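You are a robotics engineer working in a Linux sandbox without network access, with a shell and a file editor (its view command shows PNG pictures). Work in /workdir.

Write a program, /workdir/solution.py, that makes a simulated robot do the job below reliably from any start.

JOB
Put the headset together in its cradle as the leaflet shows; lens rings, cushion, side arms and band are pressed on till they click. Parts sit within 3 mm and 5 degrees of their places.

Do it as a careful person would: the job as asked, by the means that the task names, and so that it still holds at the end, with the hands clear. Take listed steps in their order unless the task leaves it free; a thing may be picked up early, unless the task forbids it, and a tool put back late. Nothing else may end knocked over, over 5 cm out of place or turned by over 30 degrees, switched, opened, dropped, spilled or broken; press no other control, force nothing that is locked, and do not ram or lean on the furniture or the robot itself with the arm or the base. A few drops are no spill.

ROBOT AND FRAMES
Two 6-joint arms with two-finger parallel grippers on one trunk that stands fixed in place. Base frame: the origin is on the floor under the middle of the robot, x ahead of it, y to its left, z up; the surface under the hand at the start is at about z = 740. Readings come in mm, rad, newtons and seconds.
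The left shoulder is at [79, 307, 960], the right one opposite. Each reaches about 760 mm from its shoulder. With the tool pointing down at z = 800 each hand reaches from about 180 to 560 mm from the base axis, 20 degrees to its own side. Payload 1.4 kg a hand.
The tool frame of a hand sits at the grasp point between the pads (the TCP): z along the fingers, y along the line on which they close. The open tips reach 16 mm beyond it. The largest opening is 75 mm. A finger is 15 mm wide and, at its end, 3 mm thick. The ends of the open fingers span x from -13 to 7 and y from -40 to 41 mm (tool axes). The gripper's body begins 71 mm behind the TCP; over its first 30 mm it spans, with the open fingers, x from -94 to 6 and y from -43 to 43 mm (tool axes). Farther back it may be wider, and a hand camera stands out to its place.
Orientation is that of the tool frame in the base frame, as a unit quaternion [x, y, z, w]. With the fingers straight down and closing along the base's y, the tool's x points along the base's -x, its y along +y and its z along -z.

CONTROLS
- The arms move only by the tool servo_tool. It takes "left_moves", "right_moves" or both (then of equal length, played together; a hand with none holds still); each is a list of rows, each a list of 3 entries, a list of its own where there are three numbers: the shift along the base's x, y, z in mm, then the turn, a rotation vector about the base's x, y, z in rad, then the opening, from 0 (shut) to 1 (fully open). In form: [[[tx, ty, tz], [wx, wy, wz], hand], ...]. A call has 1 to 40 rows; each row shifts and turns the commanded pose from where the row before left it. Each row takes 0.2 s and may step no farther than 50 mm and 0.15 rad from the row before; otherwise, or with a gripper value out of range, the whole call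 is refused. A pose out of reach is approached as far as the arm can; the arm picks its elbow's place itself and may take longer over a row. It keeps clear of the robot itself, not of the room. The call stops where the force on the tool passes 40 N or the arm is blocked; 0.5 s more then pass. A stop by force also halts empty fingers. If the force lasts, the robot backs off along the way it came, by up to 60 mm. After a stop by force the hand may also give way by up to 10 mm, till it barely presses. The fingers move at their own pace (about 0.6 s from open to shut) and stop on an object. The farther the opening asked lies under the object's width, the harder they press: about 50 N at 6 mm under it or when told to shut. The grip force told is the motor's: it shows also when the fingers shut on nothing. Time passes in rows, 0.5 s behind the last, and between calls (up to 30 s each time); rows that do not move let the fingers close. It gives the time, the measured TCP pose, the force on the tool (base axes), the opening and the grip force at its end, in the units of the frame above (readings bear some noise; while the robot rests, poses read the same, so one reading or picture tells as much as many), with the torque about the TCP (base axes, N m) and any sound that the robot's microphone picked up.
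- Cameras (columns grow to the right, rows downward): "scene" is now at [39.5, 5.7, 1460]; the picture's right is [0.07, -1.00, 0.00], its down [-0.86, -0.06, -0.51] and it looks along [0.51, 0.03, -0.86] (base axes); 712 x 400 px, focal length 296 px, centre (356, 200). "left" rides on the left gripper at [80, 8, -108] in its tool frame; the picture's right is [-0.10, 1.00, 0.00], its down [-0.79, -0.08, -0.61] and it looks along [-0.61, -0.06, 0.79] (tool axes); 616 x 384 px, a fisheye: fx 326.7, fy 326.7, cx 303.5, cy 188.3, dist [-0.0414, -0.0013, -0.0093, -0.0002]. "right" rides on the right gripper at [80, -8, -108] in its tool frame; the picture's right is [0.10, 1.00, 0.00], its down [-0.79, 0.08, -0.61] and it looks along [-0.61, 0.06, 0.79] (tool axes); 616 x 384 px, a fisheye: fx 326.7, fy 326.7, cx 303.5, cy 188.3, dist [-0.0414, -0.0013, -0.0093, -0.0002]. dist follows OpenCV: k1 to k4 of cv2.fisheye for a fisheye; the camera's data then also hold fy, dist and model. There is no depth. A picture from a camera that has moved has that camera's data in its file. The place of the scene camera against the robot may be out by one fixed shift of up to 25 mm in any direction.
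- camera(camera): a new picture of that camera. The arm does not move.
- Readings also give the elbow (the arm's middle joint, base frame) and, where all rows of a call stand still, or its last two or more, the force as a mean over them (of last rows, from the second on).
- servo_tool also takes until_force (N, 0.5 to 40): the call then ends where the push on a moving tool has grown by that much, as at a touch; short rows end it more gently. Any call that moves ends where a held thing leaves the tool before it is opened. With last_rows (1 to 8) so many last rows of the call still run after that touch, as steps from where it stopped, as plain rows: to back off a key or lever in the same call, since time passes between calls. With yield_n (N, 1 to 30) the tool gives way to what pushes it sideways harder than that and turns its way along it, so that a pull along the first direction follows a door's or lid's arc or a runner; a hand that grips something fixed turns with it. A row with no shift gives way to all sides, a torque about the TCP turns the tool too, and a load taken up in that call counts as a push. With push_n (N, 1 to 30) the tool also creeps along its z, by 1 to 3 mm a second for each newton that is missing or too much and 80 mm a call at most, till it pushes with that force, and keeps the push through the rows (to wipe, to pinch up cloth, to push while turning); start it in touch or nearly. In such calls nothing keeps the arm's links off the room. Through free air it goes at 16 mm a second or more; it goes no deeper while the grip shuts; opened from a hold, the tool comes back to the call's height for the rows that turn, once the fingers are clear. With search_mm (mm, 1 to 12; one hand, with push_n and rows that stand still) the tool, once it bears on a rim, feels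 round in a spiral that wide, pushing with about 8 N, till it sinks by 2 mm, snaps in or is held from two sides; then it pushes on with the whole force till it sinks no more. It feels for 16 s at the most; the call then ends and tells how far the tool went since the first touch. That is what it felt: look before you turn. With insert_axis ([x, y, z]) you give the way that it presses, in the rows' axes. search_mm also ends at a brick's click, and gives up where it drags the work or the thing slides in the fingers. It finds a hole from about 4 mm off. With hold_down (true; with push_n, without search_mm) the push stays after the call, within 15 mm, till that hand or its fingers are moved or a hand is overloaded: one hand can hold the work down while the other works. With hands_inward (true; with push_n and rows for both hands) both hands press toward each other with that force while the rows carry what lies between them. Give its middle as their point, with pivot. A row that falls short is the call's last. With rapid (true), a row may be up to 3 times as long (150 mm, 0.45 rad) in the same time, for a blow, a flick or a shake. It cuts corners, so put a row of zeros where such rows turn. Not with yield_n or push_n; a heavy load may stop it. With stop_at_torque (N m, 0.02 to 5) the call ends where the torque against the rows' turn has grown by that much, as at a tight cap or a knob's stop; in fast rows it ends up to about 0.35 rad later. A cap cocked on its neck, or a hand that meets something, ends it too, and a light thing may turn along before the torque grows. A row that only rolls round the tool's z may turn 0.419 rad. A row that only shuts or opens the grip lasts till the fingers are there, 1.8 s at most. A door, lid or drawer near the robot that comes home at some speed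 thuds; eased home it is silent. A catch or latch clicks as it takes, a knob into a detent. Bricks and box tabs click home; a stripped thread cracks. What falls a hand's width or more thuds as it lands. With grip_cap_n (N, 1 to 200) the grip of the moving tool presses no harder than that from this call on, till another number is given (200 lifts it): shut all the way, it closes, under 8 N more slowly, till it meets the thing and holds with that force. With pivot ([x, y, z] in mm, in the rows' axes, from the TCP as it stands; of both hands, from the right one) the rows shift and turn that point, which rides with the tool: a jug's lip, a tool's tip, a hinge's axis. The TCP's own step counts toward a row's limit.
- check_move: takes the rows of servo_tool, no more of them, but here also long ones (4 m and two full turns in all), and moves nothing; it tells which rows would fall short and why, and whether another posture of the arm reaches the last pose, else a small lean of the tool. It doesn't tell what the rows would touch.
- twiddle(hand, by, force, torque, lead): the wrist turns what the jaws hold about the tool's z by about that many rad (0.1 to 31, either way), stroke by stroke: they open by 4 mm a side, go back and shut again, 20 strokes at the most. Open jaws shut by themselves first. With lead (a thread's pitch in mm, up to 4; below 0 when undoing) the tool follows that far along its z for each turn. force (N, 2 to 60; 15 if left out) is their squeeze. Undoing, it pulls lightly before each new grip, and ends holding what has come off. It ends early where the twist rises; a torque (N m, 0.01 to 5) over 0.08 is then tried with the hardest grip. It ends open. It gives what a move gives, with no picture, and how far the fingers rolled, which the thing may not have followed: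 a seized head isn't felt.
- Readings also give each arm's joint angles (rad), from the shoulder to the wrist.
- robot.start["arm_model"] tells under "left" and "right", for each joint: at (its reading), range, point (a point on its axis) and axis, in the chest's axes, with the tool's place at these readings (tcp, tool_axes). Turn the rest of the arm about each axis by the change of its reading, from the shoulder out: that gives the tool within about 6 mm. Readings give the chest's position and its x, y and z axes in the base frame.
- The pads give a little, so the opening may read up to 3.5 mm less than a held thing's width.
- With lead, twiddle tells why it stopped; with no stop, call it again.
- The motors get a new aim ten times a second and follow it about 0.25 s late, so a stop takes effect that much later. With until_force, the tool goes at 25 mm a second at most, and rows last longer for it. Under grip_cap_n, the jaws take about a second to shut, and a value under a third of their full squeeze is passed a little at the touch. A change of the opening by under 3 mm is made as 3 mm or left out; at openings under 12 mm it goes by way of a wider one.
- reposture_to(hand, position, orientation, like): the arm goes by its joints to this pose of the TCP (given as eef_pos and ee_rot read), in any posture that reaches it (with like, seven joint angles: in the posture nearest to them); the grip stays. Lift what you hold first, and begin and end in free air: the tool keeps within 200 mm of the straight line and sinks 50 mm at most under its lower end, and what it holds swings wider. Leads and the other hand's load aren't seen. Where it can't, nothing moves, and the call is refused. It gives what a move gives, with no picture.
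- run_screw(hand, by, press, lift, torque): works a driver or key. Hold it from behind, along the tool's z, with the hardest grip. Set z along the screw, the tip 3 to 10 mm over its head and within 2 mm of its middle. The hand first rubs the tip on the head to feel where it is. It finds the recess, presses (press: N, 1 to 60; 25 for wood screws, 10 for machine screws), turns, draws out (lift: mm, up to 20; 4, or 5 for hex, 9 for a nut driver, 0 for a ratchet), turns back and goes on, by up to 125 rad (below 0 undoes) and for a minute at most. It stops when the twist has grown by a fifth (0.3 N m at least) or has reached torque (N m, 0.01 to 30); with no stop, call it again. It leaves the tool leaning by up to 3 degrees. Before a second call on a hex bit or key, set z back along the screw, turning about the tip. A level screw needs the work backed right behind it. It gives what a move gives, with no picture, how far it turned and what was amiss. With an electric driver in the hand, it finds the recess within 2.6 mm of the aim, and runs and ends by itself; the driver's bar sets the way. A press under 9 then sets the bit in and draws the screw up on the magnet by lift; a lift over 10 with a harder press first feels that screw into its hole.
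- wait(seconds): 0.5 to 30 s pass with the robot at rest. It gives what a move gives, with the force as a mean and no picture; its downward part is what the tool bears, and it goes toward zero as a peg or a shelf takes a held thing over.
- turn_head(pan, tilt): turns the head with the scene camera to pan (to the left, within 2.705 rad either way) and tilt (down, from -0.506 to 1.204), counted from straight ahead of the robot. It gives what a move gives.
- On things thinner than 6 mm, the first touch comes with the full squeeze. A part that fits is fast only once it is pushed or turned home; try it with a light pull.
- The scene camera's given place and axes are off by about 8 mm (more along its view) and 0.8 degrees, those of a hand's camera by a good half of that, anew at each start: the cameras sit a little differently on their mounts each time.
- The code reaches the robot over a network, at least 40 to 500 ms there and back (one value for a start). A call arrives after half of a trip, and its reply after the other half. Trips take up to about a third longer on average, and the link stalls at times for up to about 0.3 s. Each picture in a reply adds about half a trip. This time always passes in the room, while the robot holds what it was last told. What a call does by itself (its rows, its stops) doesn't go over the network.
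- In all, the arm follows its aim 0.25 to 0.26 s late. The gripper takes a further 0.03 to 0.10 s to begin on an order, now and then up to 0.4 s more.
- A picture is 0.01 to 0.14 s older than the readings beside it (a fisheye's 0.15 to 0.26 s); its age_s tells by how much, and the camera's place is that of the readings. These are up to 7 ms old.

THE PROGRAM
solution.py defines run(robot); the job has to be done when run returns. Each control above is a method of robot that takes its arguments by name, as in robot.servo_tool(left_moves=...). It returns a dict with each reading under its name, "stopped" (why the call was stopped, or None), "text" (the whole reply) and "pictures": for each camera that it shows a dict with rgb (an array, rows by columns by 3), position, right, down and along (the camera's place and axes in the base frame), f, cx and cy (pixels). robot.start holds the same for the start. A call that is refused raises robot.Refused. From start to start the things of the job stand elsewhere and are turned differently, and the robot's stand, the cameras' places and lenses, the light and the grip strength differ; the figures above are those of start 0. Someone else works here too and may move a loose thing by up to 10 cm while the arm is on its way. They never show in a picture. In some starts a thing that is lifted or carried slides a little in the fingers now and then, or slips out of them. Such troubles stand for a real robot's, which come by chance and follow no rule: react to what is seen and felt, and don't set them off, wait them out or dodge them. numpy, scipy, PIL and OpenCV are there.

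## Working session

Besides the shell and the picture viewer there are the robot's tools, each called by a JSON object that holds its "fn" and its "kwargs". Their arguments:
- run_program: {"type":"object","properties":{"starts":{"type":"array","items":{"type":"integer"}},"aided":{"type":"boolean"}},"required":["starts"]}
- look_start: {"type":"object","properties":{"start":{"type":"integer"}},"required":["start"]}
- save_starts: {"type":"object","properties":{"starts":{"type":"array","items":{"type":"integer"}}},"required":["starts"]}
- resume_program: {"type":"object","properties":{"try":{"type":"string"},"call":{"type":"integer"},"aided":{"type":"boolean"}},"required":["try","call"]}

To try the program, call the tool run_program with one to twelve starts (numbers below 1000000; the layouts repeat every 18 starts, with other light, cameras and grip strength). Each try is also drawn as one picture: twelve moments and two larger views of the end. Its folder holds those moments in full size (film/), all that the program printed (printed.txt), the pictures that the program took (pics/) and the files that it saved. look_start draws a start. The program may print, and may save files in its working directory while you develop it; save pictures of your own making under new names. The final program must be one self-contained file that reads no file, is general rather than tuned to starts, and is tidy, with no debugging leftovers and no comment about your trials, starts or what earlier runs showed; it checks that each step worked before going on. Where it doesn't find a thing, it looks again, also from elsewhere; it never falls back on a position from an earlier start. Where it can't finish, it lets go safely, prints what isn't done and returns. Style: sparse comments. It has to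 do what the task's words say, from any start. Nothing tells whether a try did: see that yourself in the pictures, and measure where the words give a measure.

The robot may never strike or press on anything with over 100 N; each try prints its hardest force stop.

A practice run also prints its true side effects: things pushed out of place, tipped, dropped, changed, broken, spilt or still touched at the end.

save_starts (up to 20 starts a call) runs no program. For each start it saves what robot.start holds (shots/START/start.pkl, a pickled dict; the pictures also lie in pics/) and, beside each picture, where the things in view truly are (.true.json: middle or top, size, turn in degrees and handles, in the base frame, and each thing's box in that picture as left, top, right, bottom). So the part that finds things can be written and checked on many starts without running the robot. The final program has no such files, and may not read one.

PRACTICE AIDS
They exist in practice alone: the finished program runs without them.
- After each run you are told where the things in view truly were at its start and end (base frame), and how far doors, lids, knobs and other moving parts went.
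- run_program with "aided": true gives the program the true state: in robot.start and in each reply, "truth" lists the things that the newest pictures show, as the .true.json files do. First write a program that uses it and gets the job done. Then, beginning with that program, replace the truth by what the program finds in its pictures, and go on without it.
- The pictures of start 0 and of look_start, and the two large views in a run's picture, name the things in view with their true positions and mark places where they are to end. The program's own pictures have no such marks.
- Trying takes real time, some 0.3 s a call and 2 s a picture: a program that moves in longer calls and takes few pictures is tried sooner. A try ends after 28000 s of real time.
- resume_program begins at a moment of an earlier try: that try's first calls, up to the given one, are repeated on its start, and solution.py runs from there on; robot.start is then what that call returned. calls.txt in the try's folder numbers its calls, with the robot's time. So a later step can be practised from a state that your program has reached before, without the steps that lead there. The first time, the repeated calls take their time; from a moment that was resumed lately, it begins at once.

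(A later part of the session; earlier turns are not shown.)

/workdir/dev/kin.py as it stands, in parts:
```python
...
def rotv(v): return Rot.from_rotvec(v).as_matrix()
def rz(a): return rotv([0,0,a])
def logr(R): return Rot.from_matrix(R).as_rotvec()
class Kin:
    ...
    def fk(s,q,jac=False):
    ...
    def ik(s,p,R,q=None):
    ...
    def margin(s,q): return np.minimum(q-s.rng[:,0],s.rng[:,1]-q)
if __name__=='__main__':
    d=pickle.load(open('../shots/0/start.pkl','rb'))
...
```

```bash
cd /workdir/dev && cat > xlib.py <<'EOF'
import numpy as np, pickle
from kin import *
np.set_printoptions(precision=2,suppress=True,linewidth=200)
CAM={'left':(np.array([80,8,-108.]),np.array([[-0.10,1,0],[-0.79,-0.08,-0.61],[-0.61,-0.06,0.79]]).T),
     'right':(np.array([80,-8,-108.]),np.array([[0.10,1,0],[-0.79,0.08,-0.61],[-0.61,0.06,0.79]]).T)}
CAM={k:(p,Rot.from_matrix(R).as_matrix()) for k,(p,R) in CAM.items()}
SPH=[(-3,y,8,10) for y in(-38,0,38)]+[(-10,y,-18,16) for y in(-38,0,38)]+[(-25,y,-45,28) for y in(-38,0,38)]+\
    [(x,y,-88,25) for x in(-75,-45,-12) for y in(-35,0,35)]+[(-44,0,-125,42),(-44,0,-165,42),(85,0,-115,28),(35,0,-120,18)]
SPH=np.array(SPH,float)
def spheres(k,q):
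    p,R,J,P=k.fk(q,True)
    S=[np.c_[SPH[:,:3]@R.T+p,SPH[:,3]]]
    S.append(np.array([np.r_[P[2]+(P[3]-P[2])*t,48] for t in np.linspace(0,1,6)]+[np.r_[P[4],40]]))
    return np.vstack(S)
def clearance(S,boxes):
    d=(S[:,2]-S[:,3]-740).min()
    for c,sz,yaw in boxes:
        l=np.abs((S[:,:3]-c)@rz(yaw))-np.array(sz)/2
        d=min(d,(np.linalg.norm(np.maximum(l,0),axis=1)+np.minimum(l.max(1),0)-S[:,3]).min())
    return d
def boxes_of(truth,V):
    B=[(np.array(t['centre']),t['size'],np.radians(t['yaw'])) for t in truth]
    B.append((np.array([V[0]+215,V[1],873]),[470,200,270],-np.pi/2))
    return B
def lookR(az,el,roll):
    a=np.array([np.cos(el)*np.cos(az),np.cos(el)*np.sin(az),-np.sin(el)])
    r=np.array([-np.sin(az),np.cos(az),0]); d=np.cross(a,r)
    return np.c_[r,d,a]@rz(roll)
def view(k,h,P,az,el,dist,boxes,q0):
    best=None
    for roll in np.radians([0,20,-20,45,-45,70,-70,90,-90,120,-120,150,-150,180]):
        Rc=lookR(az,el,roll); pc=np.array(P)-dist*(Rc@np.array([0,-0.2,0.98]))
        R=Rc@CAM[h][1].T; p=pc-R@CAM[h][0]
        q,ok=k.ik(p,R,q0)
        if ok and k.margin(q).min()>0.04 and clearance(spheres(k,q),boxes)>22: return q
class Arm:
    def __init__(s,robot,h):
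        s.robot=robot; s.h=h; s.k=Kin(robot.start['arm_model'][h]); s.r=robot.start; s.g=1.0
        s.q=s.meas(); s.log=[]
    def meas(s): return np.array(s.r[s.h+'_joint angles'])[[0,1,3,4,5,6]]
    def goq(s,*qs,**kw):
        rows=[]
        for q in qs:
            n=1
            while True:
                ps=[s.k.fk(s.q+(q-s.q)*t) for t in np.linspace(0,1,n+1)]
                rr=[[(b[0]-a[0]),logr(b[1]@a[1].T)] for a,b in zip(ps,ps[1:])]
                if max(np.linalg.norm(r[0]) for r in rr)<35 and max(np.linalg.norm(r[1]) for r in rr)<0.13: break
                n+=1
            rows+=[[r[0].tolist(),r[1].tolist(),s.g] for r in rr]; s.q=q
        for i in range(0,len(rows),40):
            s.r=s.robot.servo_tool(**{s.h+'_moves':rows[i:i+40]},**kw)
            if s.r['stopped']: print('STOP',s.r['stopped'])
    def safe(s,q,boxes):
        def clear(a,b): return min(clearance(spheres(s.k,a+(b-a)*t),boxes) for t in np.linspace(0,1,14))>15
        if clear(s.q,q): return s.goq(q)
        rng=np.random.default_rng(0)
        for i in range(300):
            m=(s.q+q)/2+rng.normal(size=6)*min(0.5,0.1+i*0.01)+np.array([0,-0.25,0,0,0,0])
            if s.k.margin(m).min()>0.03 and clear(s.q,m) and clear(m,q): return s.goq(m,q)
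        print('no path'); return False
    def snap(s,tag,cam=None):
        cam=cam or s.h
        c=s.robot.camera(camera=cam)
        s.log.append(dict(tag=tag,cam=cam,pic=c['pictures'][cam],r={k:v for k,v in s.r.items() if k not in('pictures','text')},truth=c.get('truth')))
EOF
cd /workdir && cat > solution.py <<'EOF'
import sys; sys.path.insert(0,'/workdir/dev')
from xlib import *
def run(robot):
    T=robot.start['truth']
    get=lambda n:[t for t in T if t['name']==n]
    V=np.array(get('headset visor')[0]['centre'])
    B=boxes_of(T,V)
    L,Rr=Arm(robot,'left'),Arm(robot,'right')
    Rr.goq(np.array([-0.4,-0.1,1.85,1.4,1.57,0]))
    def tour(a,tag,P,views):
        base=np.arctan2(P[1]-(300 if a.h=='left' else -300),P[0]-60)
        for az,el,d in views:
            q=view(a.k,a.h,P,base+np.radians(az),np.radians(el),d,B,np.array([(-base if a.h=='left' else base),0.5,1.7,0.9,1.57,0]))
            if q is None: print('no view',tag,az,el,d); continue
            if a.safe(q,B) is False: continue
            a.snap(f'{tag} {az} {el} {d}')
    tour(L,'visor',V+[0,0,20],[(0,45,200),(0,65,200),(0,80,220),(40,45,200),(40,65,200),(-40,45,200),(-40,65,200),(-75,45,210),(75,45,210),(15,25,200),(-30,20,220)])
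    tour(L,'sock',V+[0,95,20],[(0,60,160),(-50,60,160),(-50,35,160),(-90,45,160),(0,80,190)])
    tour(L,'spacer',np.array(get('spacer frame')[0]['centre']),[(0,85,200),(0,60,180),(0,40,180),(70,50,180),(-70,50,180),(-100,65,180),(100,65,180)])
    tour(L,'cushion',np.array(get('face cushion')[0]['centre']),[(0,85,200),(0,60,180),(0,35,180),(70,50,180),(-70,50,180),(-100,65,180),(100,65,180)])
    tour(L,'ring',np.array(max(get('lens ring'),key=lambda t:t['centre'][1])['centre']),[(0,85,190),(0,55,170),(0,35,170),(60,50,170)])
    L.safe(np.array([-0.4,-0.1,1.85,1.4,1.57,0]),B)
    tour(Rr,'block',np.array(get('slotted block')[0]['centre'])+[0,0,60],[(0,60,220),(0,40,200),(0,20,200),(-40,30,200),(40,30,200),(70,35,200),(-40,70,220),(0,80,220)])
    tour(Rr,'band',np.array(get('battery band')[0]['centre'])+[0,0,15],[(0,60,230),(0,40,230),(0,15,230),(-40,30,220),(40,30,220),(60,10,220),(-60,15,220),(70,45,220),(-40,70,220),(0,80,220)])
    pickle.dump(L.log+Rr.log,open('log.pkl','wb'))
EOF
```

```text
(no output)
```

{"fn": "run_program", "kwargs": {"starts": [15], "aided": true}}

```text
start 15: the program ran to its end; ended at 102 s after 62 calls; force stops 0; side effects: none; picture: runs/004_start15/film.png
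truly, at the start (base frame, mm): spacer frame middle [370.0, 372.0, 746.0], turned -175.0 degrees; lens ring middle [333.0, 193.0, 747.0], turned 153.0 degrees; side arm middle [496.0, -71.0, 807.0], turned 12.0 degrees; lens ring middle [365.0, -26.0, 747.0], turned 84.0 degrees; side arm middle [540.0, -62.0, 807.0], turned 12.0 degrees; face cushion middle [396.0, 540.0, 754.0], turned -139.0 degrees; battery band middle [560.0, -268.0, 798.0], turned 149.0 degrees; headset visor middle [500.0, 170.0, 783.0], turned -90.0 degrees; slotted block middle [518.0, -66.0, 752.0], turned 12.0 degrees; band rest middle [529.0, -192.0, 751.0], turned 2.0 degrees; leaflet middle [714.0, 165.0, 873.0], turned -83.0 degrees
truly, at the end (base frame, mm): spacer frame middle [370.0, 372.0, 746.0], turned -175.0 degrees; lens ring middle [333.0, 193.0, 747.0], turned 153.0 degrees; side arm middle [496.0, -71.0, 807.0], turned 12.0 degrees; lens ring middle [365.0, -26.0, 747.0], turned 84.0 degrees; side arm middle [540.0, -62.0, 807.0], turned 12.0 degrees; face cushion middle [396.0, 540.0, 754.0], turned -139.0 degrees; battery band middle [560.0, -268.0, 798.0], turned 149.0 degrees; band rest middle [529.0, -192.0, 751.0], turned 2.0 degrees; slotted block middle [518.0, -66.0, 752.0], turned 12.0 degrees; headset visor middle [500.0, 170.0, 783.0], turned -90.0 degrees
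no view visor 0 65 200
no view sock 0 60 160
no view sock -50 60 160
no view sock -50 35 160
no view sock -90 45 160
no view cushion 0 60 180
no view cushion 0 35 180
no view cushion 70 50 180
no view cushion -70 50 180
no view cushion -100 65 180
no view cushion 100 65 180
no view ring 0 55 170
no view ring 0 35 170
no view ring 60 50 170
no view block 0 40 200
no view block 0 20 200
no view block -40 30 200
no view block 40 30 200
no view block 70 35 200
no view block 0 80 220
no view band -40 30 220
no view band -60 15 220
```

```bash
cd /workdir/dev && cat > sheet.py <<'EOF'
import pickle,sys,cv2,numpy as np
def sheet(items,out,cols=3,scale=1.0,rot=True):
    ims=[]
    for t,im in items:
        im=cv2.cvtColor(np.ascontiguousarray(im[::-1,::-1] if rot else im),cv2.COLOR_RGB2BGR)
        if scale!=1: im=cv2.resize(im,None,fx=scale,fy=scale,interpolation=cv2.INTER_CUBIC if scale>1 else cv2.INTER_AREA)
        cv2.putText(im,t,(5,18),0,0.55,(0,255,255),2); ims.append(im)
    H=max(i.shape[0] for i in ims); W=max(i.shape[1] for i in ims)
    S=np.zeros((H*((len(ims)+cols-1)//cols),W*cols,3),np.uint8)
    for i,im in enumerate(ims): S[i//cols*H:i//cols*H+im.shape[0],i%cols*W:i%cols*W+im.shape[1]]=im
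    cv2.imwrite(out,S)
if __name__=='__main__':
    L=pickle.load(open(sys.argv[1],'rb')); idx=eval(sys.argv[2])
    sheet([(f"{i} {L[i]['tag']}",L[i]['pic']['rgb']) for i in idx],'/workdir/pics/s.png',int(sys.argv[3]),float(sys.argv[4]))
EOF
python3 -c "
import pickle
for i,l in enumerate(pickle.load(open('../runs/004_start15/log.pkl','rb'))): print(i,l['tag'],end='; ')"; python3 sheet.py ../runs/004_start15/log.pkl "range(12)" 3 1
```

```text
0 visor 0 45 200; 1 visor 0 80 220; 2 visor 40 45 200; 3 visor 40 65 200; 4 visor -40 45 200; 5 visor -40 65 200; 6 visor -75 45 210; 7 visor 75 45 210; 8 visor 15 25 200; 9 visor -30 20 220; 10 sock 0 80 190; 11 spacer 0 85 200; 12 spacer 0 60 180; 13 spacer 0 40 180; 14 spacer 70 50 180; 15 spacer -70 50 180; 16 spacer -100 65 180; 17 spacer 100 65 180; 18 cushion 0 85 200; 19 ring 0 85 190; 20 block 0 60 220; 21 block -40 70 220; 22 band 0 60 230; 23 band 0 40 230; 24 band 0 15 230; 25 band 40 30 220; 26 band 60 10 220; 27 band 70 45 220; 28 band -40 70 220; 29 band 0 80 220; 
```

View /workdir/pics/s.png

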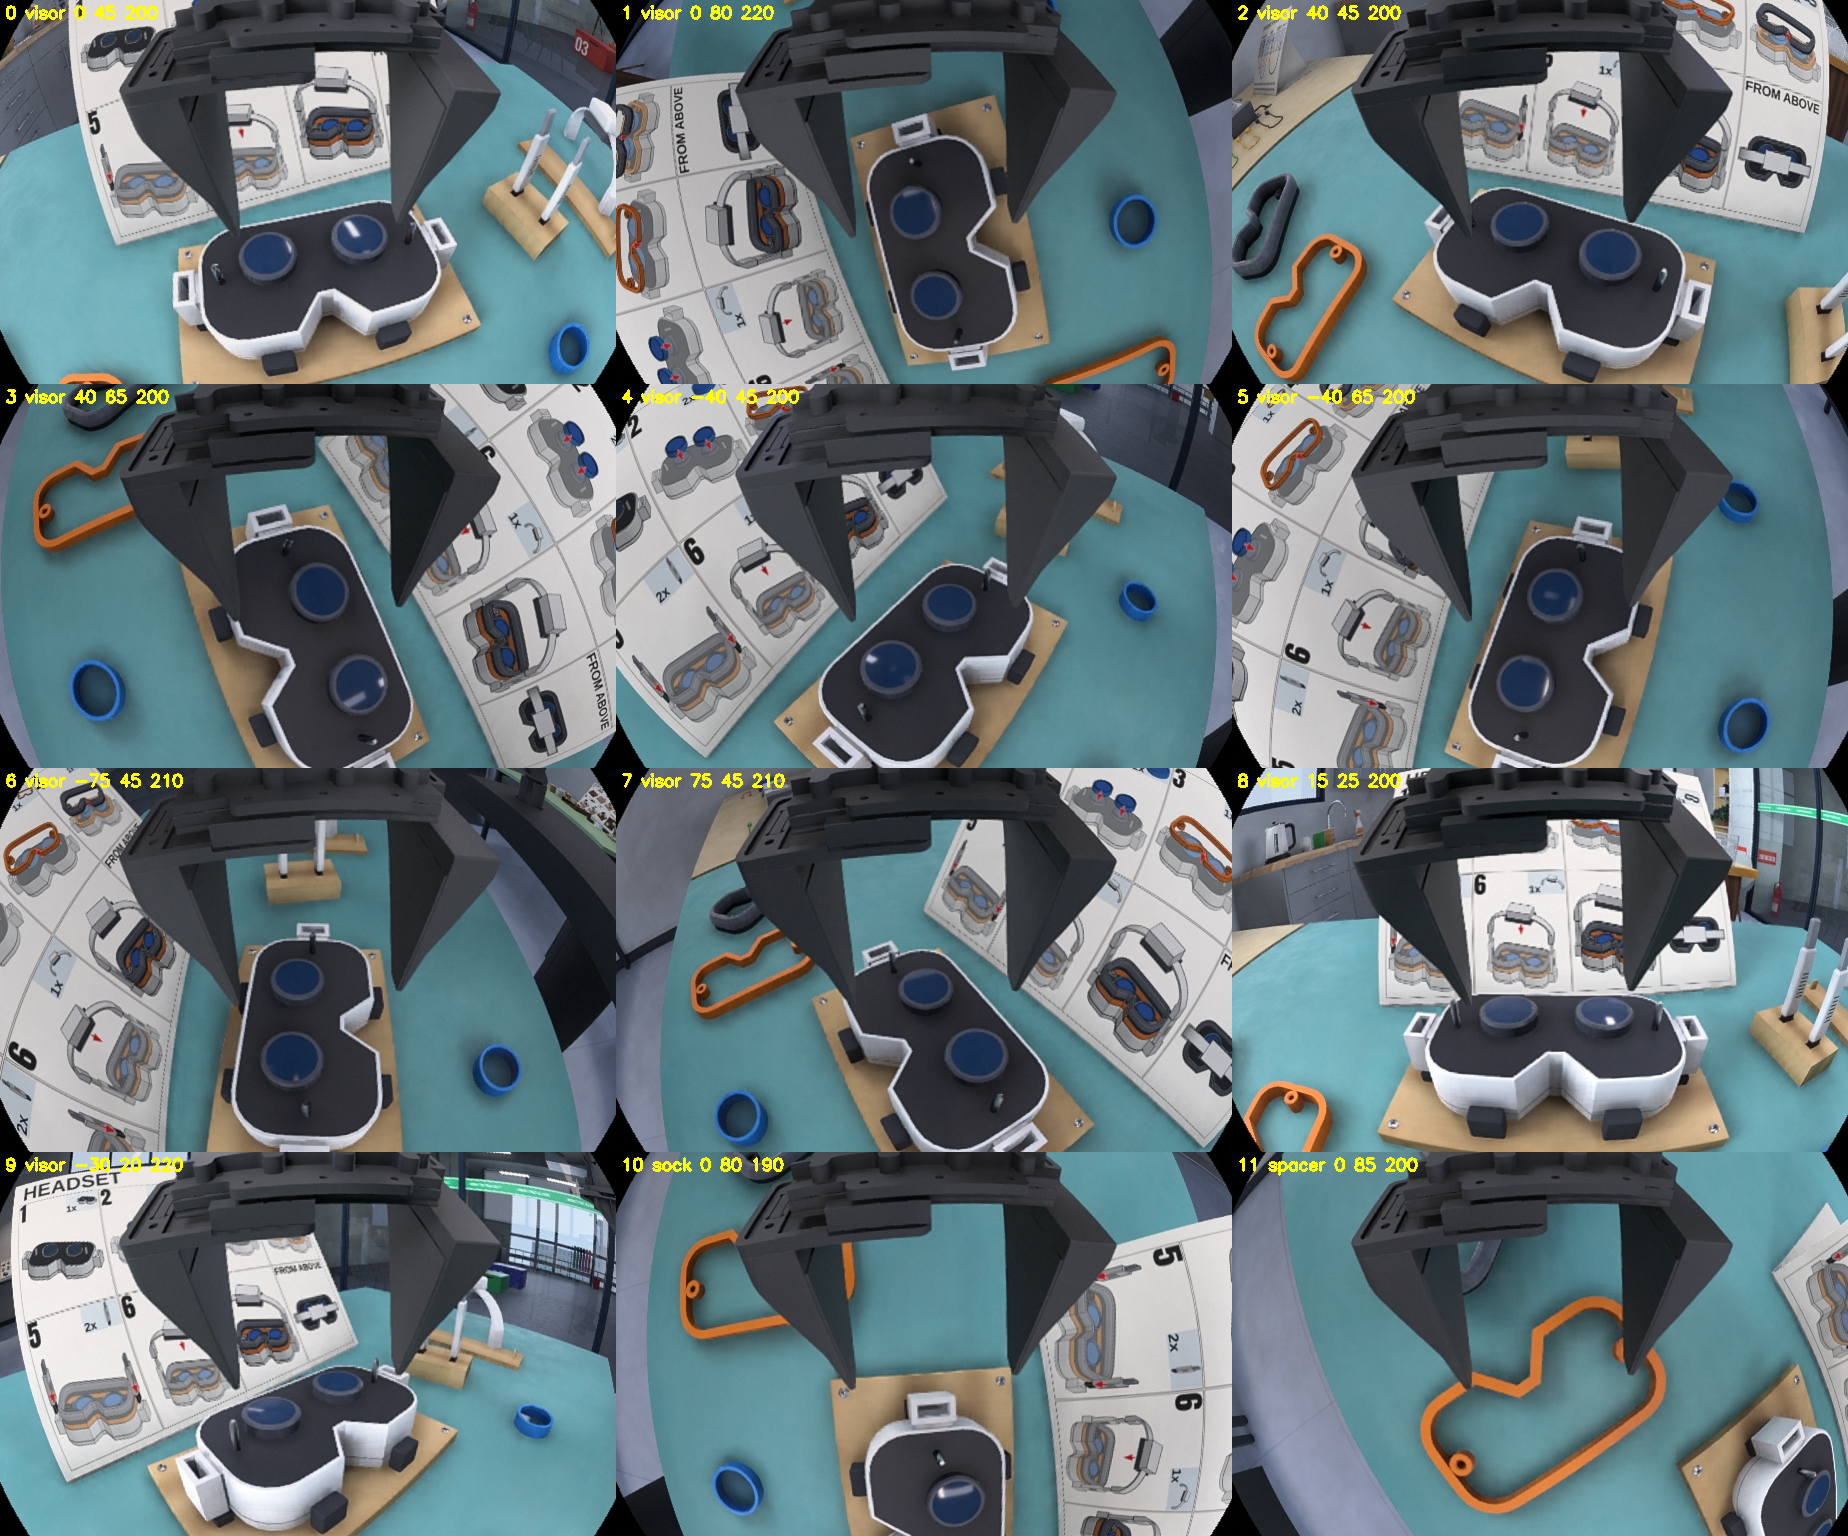

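```bash
cd /workdir/dev && python3 sheet.py ../runs/004_start15/log.pkl "[12,13,15,18,19,20,21,22,23,24,25,26,27,28,29]" 3 1
```

```text
(no output)
```

View /workdir/pics/s.png

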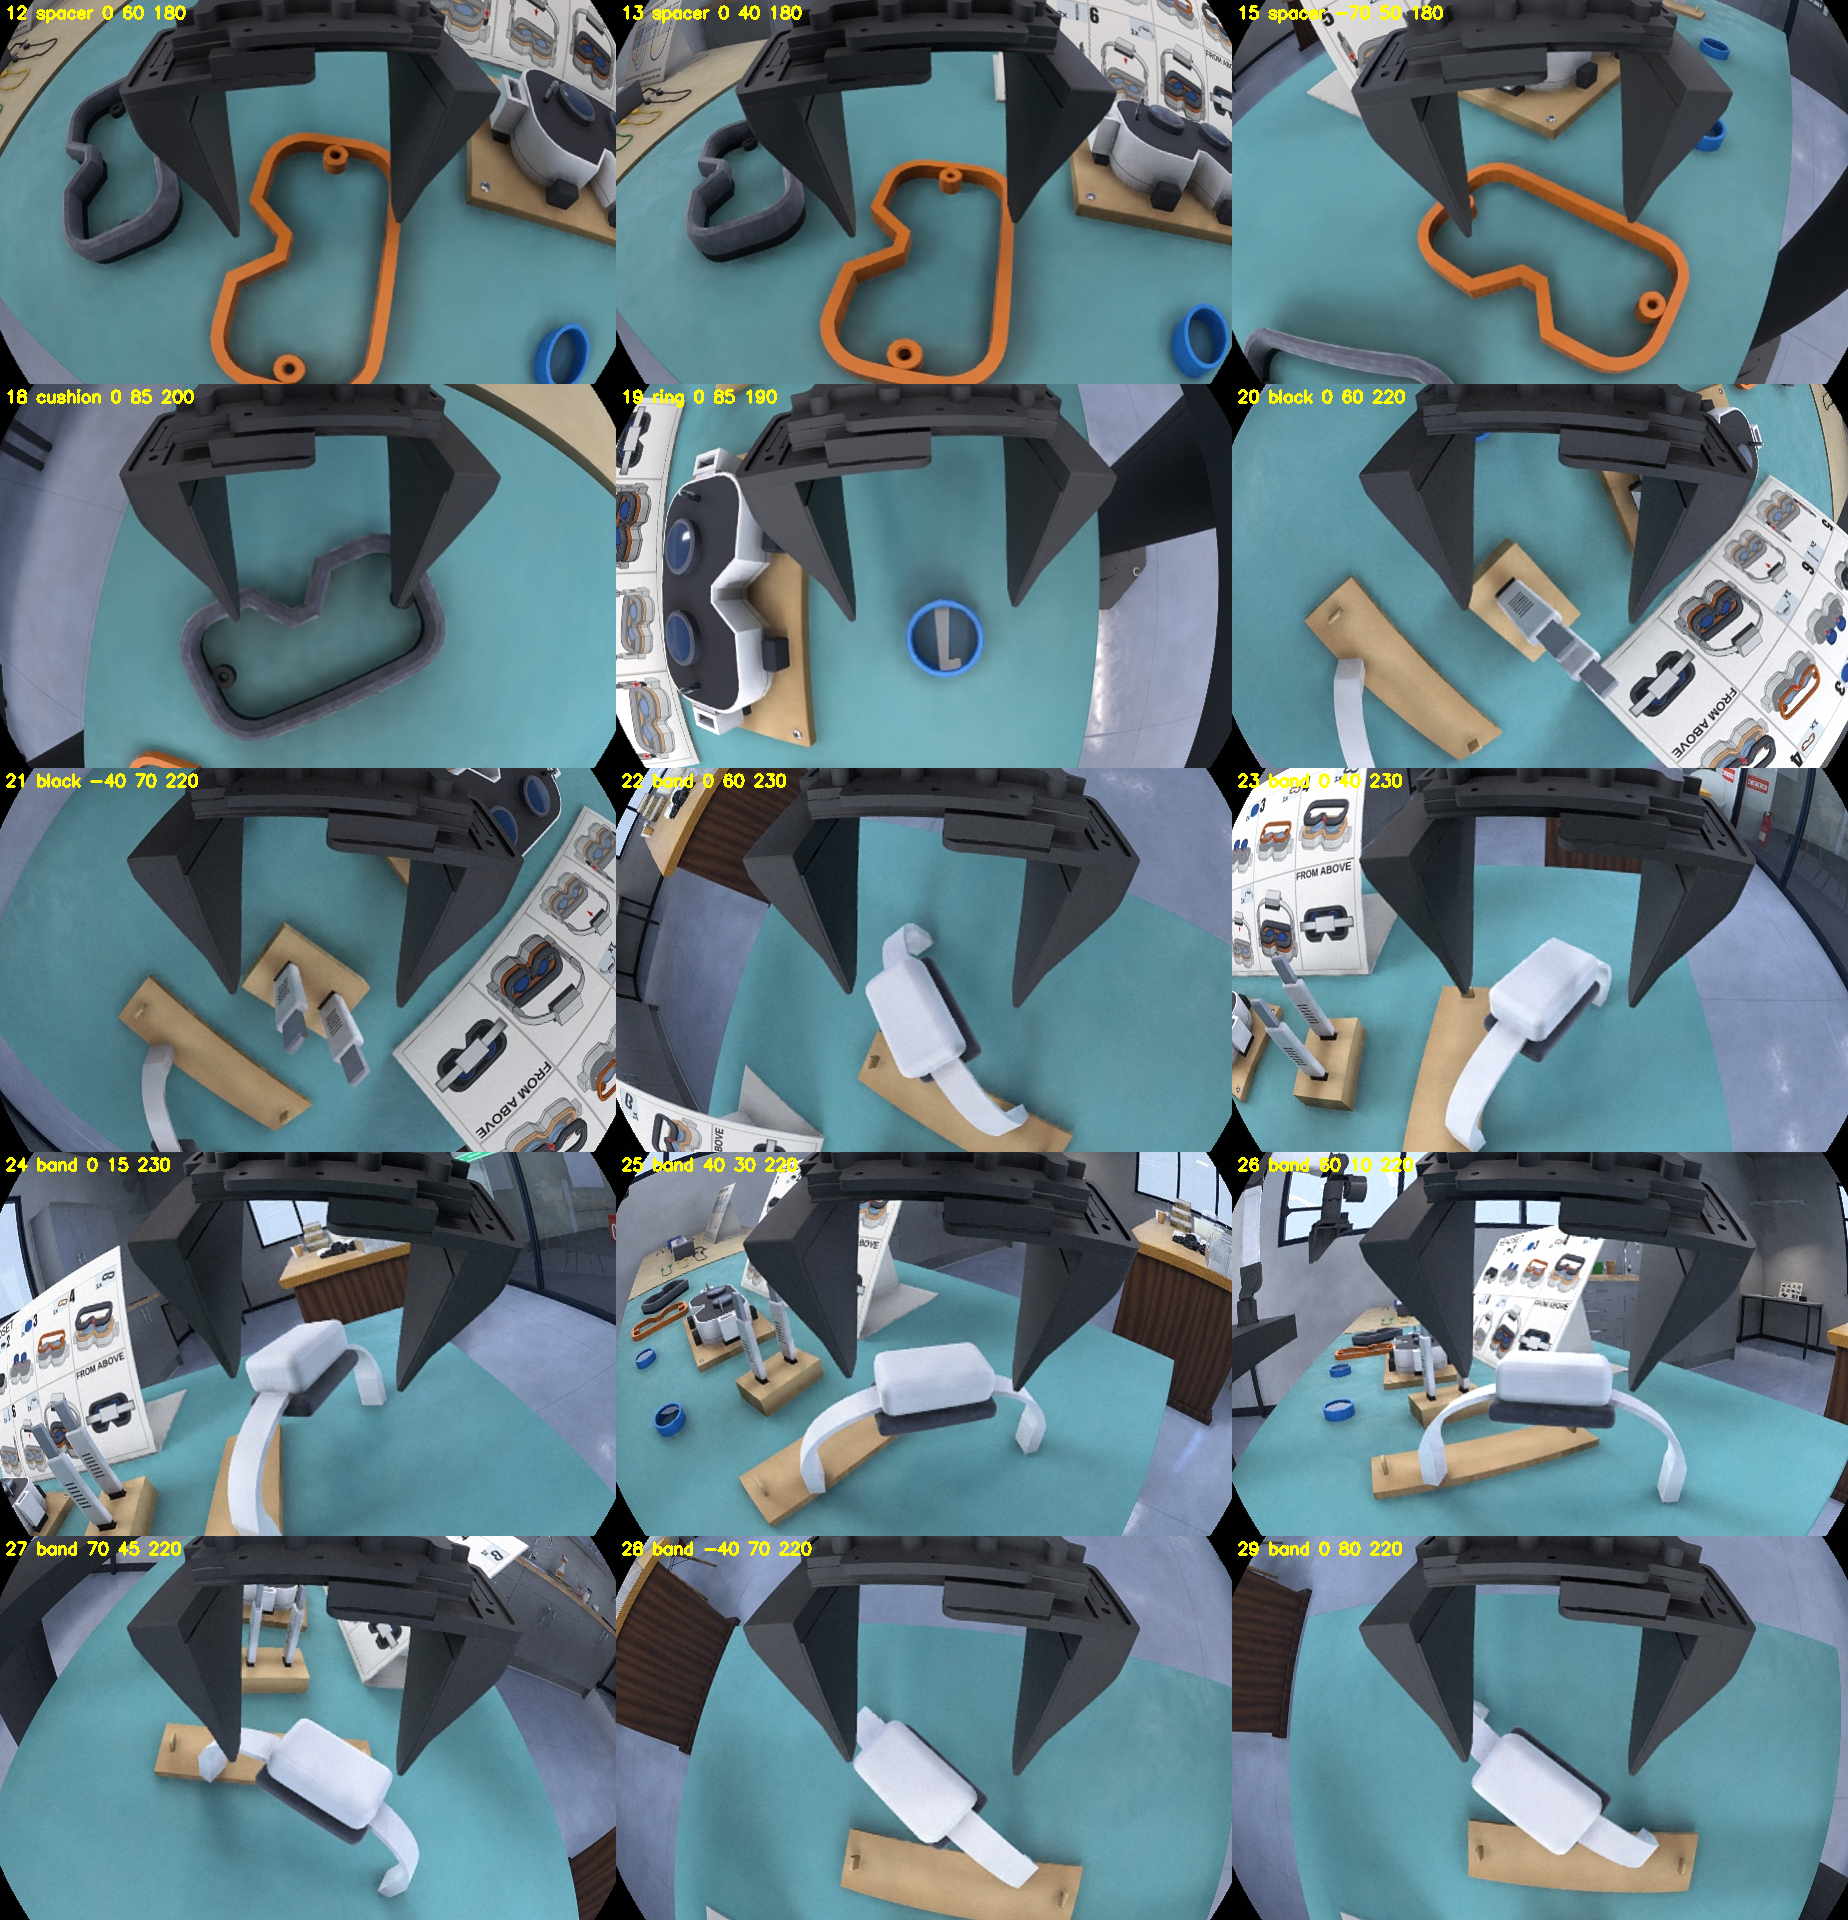

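```bash
cd /workdir && cat > solution.py <<'EOF'
import sys; sys.path.insert(0,'/workdir/dev')
from xlib import *
import xlib
def run(robot):
    T=robot.start['truth']
    get=lambda n:[t for t in T if t['name']==n]
    V=np.array(get('headset visor')[0]['centre'])
    B=boxes_of(T,V)
    L,Rr=Arm(robot,'left'),Arm(robot,'right')
    L.goq(np.array([-0.4,-0.1,1.85,1.4,1.57,0]))
    def tour(a,tag,P,views):
        base=np.arctan2(P[1]-(300 if a.h=='left' else -300),P[0]-60)
        for az,el,d in views:
            for dd in (0,15,30,45,60):
                q=view(a.k,a.h,P,base+np.radians(az),np.radians(el),d+dd,B,np.array([(-base if a.h=='left' else base),0.5,1.7,0.9,1.57,0]))
                if q is not None: break
            if q is None: print('no view',tag,az,el,d); continue
            if a.safe(q,B) is False: continue
            a.snap(f'{tag} {az} {el} {d+dd}')
    tour(Rr,'block',np.array(get('slotted block')[0]['centre'])+[0,0,60],[(0,50,190),(0,30,180),(0,12,180),(-40,30,180),(-70,20,180),(40,30,180),(70,20,180),(100,35,180),(-100,35,180),(30,80,220)])
    tour(Rr,'ring',np.array(min(get('lens ring'),key=lambda t:t['centre'][0])['centre']),[(0,85,170),(0,55,160),(0,35,160),(60,50,160),(-60,40,160)])
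    tour(Rr,'band',np.array(get('battery band')[0]['centre'])+[0,0,5],[(0,10,230),(-40,15,220),(40,15,220),(70,10,220),(-70,15,220),(0,80,220)])
    Rr.safe(np.array([-0.4,-0.1,1.85,1.4,1.57,0]),B)
    tour(L,'cushion',np.array(get('face cushion')[0]['centre']),[(0,85,180),(0,60,180),(0,35,180),(0,20,200),(70,50,180),(-70,50,180),(-100,65,180),(100,65,180),(-60,25,190),(60,25,190)])
    L.safe(np.array([0.6,0.1,1.85,1.2,1.57,0]),B)
    tour(L,'leaf',np.array([V[0]+150,V[1],830]),[(25,25,230)])
    tour(L,'leaf',np.array([V[0]+180,V[1],920]),[(25,25,230)])
    L.safe(np.array([0.9,-0.1,1.85,1.4,1.57,0]),B)
    pl,Rl=L.k.fk(L.q); print(pl,Rl)
    q,ok=Rr.k.ik(np.array([210,-130,990]),rz(np.pi/2)@R0@rotv([0,0.35,0]),np.array([0.9,0,1.8,1.3,1.57,-0.5])); print(q,ok)
    q,ok=Rr.k.ik(np.array([210,-130,990]),rz(np.pi/2)@rotv([0,-0.6,0])@R0,np.array([0.9,0,1.8,1.3,1.57,-0.5])); print(q,ok)
    Rr.goq(q)
    for y in (0,90,-45,-140):
        q,ok=L.k.ik(np.array([230,100,960]),rz(np.radians(y))@R0,L.q)
        if ok and L.k.margin(q).min()>0.02:
            L.goq(q); Rr.r=L.r; Rr.snap(f'grip {y}')
    L.g=0; q,ok=L.k.ik(np.array([230,100,960]),rz(np.radians(-90))@R0,L.q); L.goq(q); robot.wait(seconds=1); Rr.r=L.r; Rr.snap('grip shut'); L.snap('own shut')
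    pickle.dump(L.log+Rr.log,open('log.pkl','wb'))
EOF
```

```text
(no output)
```

{"fn": "run_program", "kwargs": {"starts": [16], "aided": true}}

```text
start 16: the program ran to its end; ended at 164 s after 82 calls; force stops 0; side effects: none; picture: runs/005_start16/film.png
truly, at the start (base frame, mm): spacer frame middle [459.0, 261.0, 746.0], turned -20.0 degrees; lens ring middle [347.0, -26.0, 747.0], turned 130.0 degrees; side arm middle [400.0, -197.0, 807.0], turned -15.0 degrees; lens ring middle [539.0, -96.0, 747.0], turned -40.0 degrees; side arm middle [443.0, -208.0, 807.0], turned -15.0 degrees; face cushion middle [512.0, 427.0, 754.0], turned -27.0 degrees; battery band middle [511.0, -400.0, 798.0], turned -130.0 degrees; slotted block middle [422.0, -203.0, 752.0], turned -15.0 degrees; band rest middle [480.0, -305.0, 751.0], turned 0.0 degrees; headset visor middle [500.0, 70.0, 783.0], turned -90.0 degrees
truly, at the end (base frame, mm): spacer frame middle [459.0, 261.0, 746.0], turned -20.0 degrees; lens ring middle [347.0, -26.0, 747.0], turned 130.0 degrees; side arm middle [400.0, -197.0, 807.0], turned -15.0 degrees; lens ring middle [539.0, -96.0, 747.0], turned -40.0 degrees; side arm middle [443.0, -208.0, 807.0], turned -15.0 degrees; face cushion middle [512.0, 427.0, 754.0], turned -27.0 degrees; battery band middle [511.0, -400.0, 798.0], turned -130.0 degrees; slotted block middle [422.0, -203.0, 752.0], turned -15.0 degrees; headset visor middle [500.0, 70.0, 783.0], turned -90.0 degrees; band rest middle [480.0, -305.0, 751.0], turned 0.0 degrees
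[183.76 143.68 998.13] [[-0.62  0.78 -0.01]
 [ 0.78  0.62  0.01]
 [ 0.01 -0.   -1.  ]]
[ 1.06  0.22  1.65  1.58  1.74 -0.48] True
[ 0.64 -0.44  2.16  1.03  1.1  -0.83] True
```

```bash
cd /workdir/dev && python3 -c "
import pickle
for i,l in enumerate(pickle.load(open('../runs/005_start16/log.pkl','rb'))): print(i,l['tag'],end='; ')"; python3 sheet.py ../runs/005_start16/log.pkl "range(13,25)" 3 1
```

```text
0 cushion 0 85 195; 1 cushion 0 60 210; 2 cushion 0 35 195; 3 cushion 0 20 200; 4 cushion 70 50 195; 5 cushion -70 50 195; 6 cushion -100 65 195; 7 cushion 100 65 195; 8 cushion -60 25 190; 9 cushion 60 25 190; 10 leaf 25 25 260; 11 leaf 25 25 275; 12 own shut; 13 block 0 50 190; 14 block 0 30 195; 15 block 0 12 210; 16 block -40 30 225; 17 block -70 20 225; 18 block 40 30 225; 19 block 70 20 210; 20 block 100 35 240; 21 block -100 35 225; 22 block 30 80 220; 23 ring 0 85 185; 24 ring 0 55 175; 25 ring 0 35 175; 26 ring 60 50 175; 27 ring -60 40 175; 28 band 0 10 230; 29 band -40 15 220; 30 band 40 15 235; 31 band 70 10 280; 32 band -70 15 250; 33 band 0 80 235; 34 grip 0; 35 grip -45; 36 grip -140; 37 grip shut; 
```

View /workdir/pics/s.png

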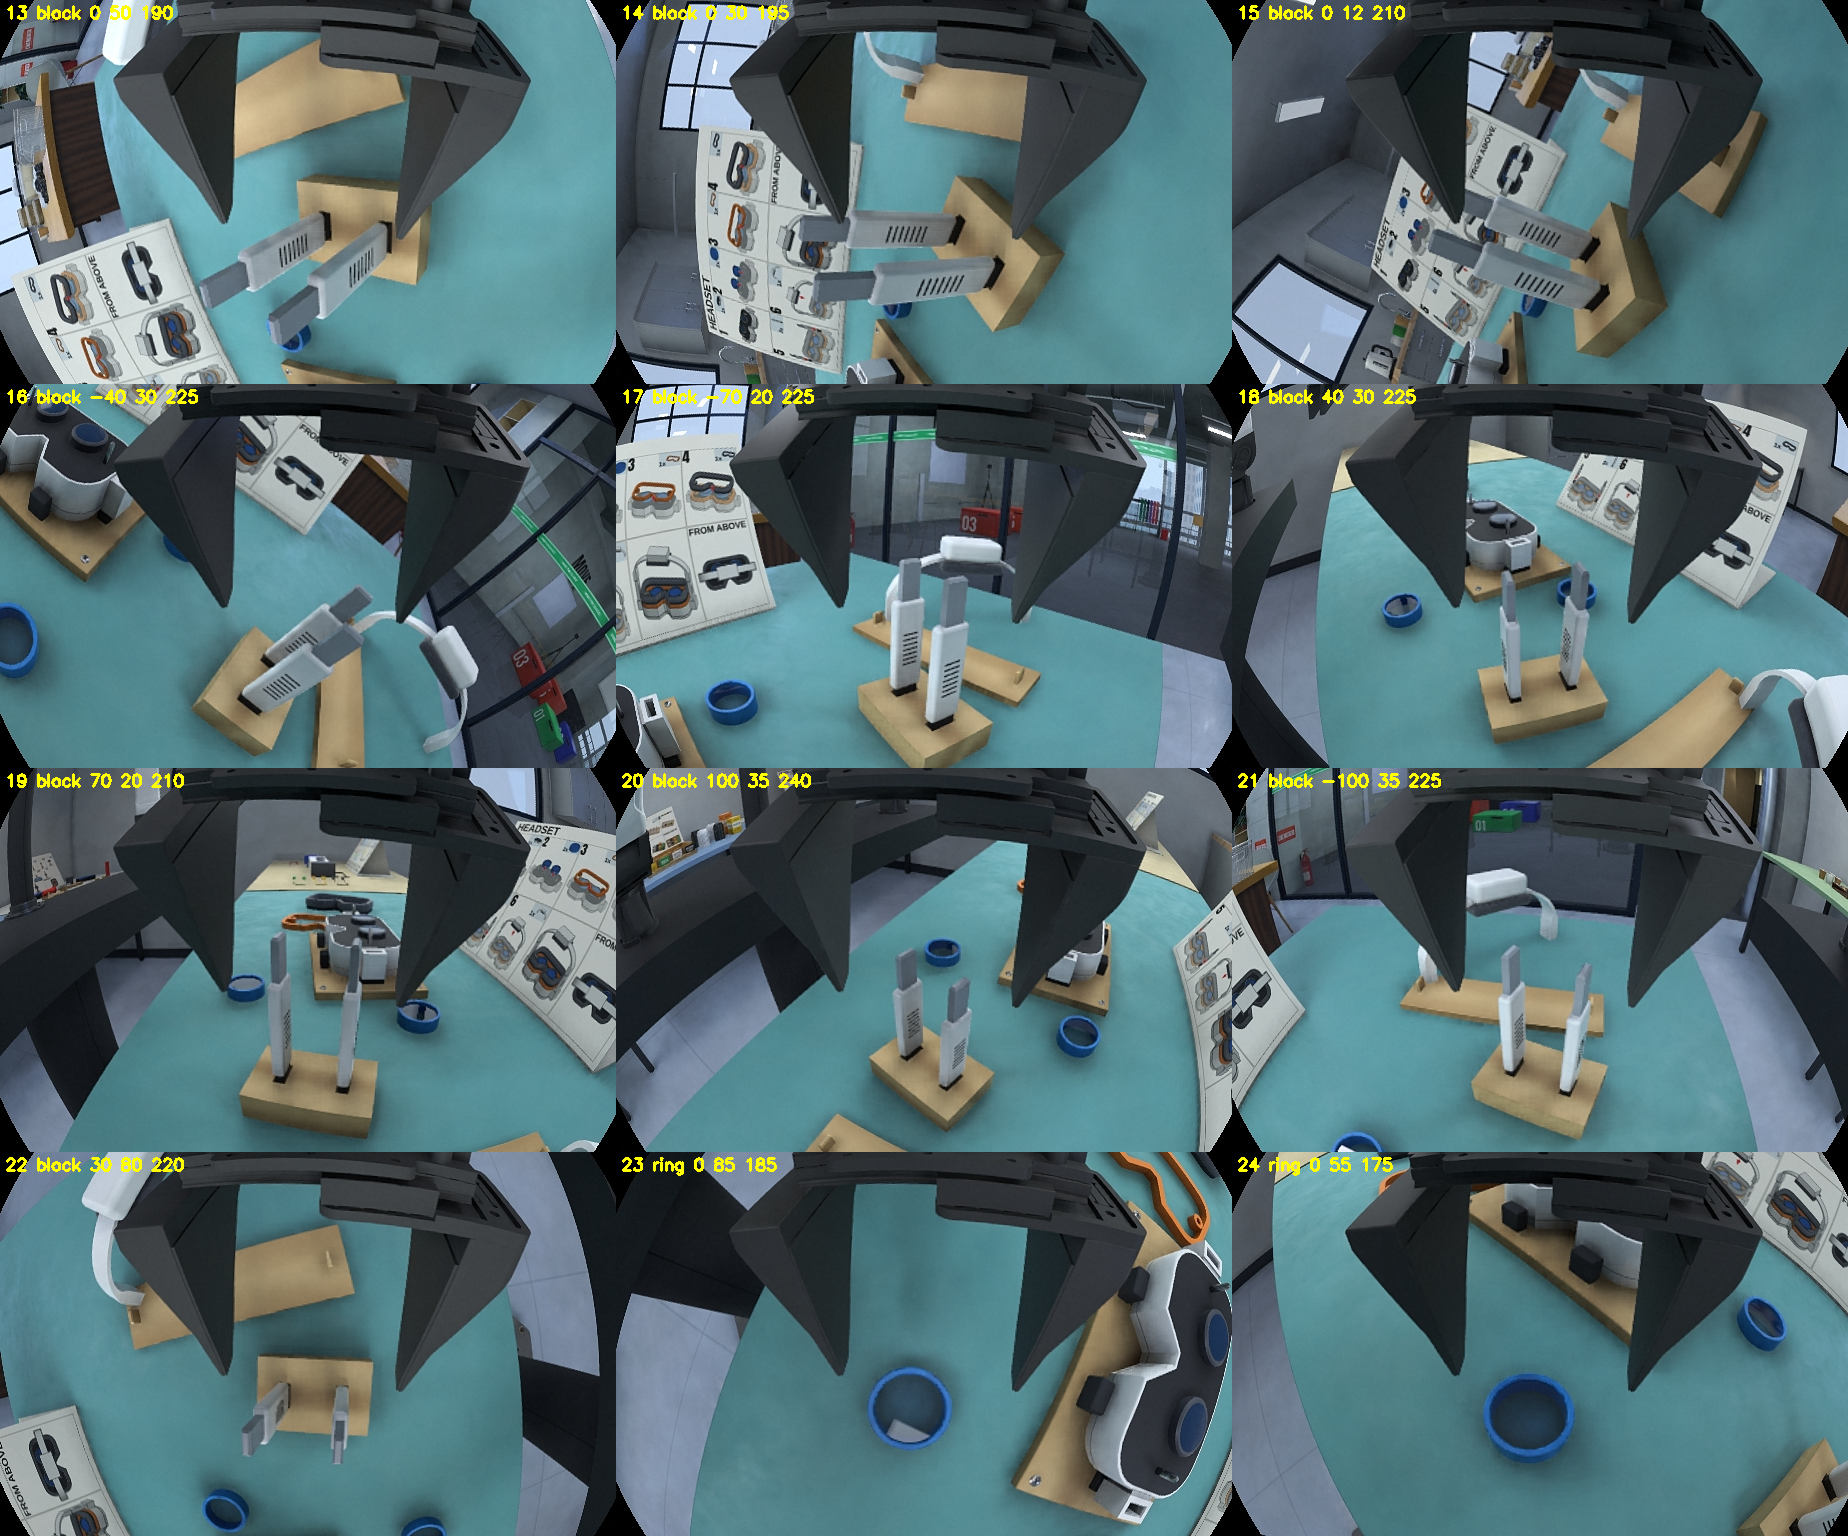

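```bash
cd /workdir/dev && python3 sheet.py ../runs/005_start16/log.pkl "[0,2,3,8,10,11,12,28,31,34,35,37]" 3 1
```

```text
(no output)
```

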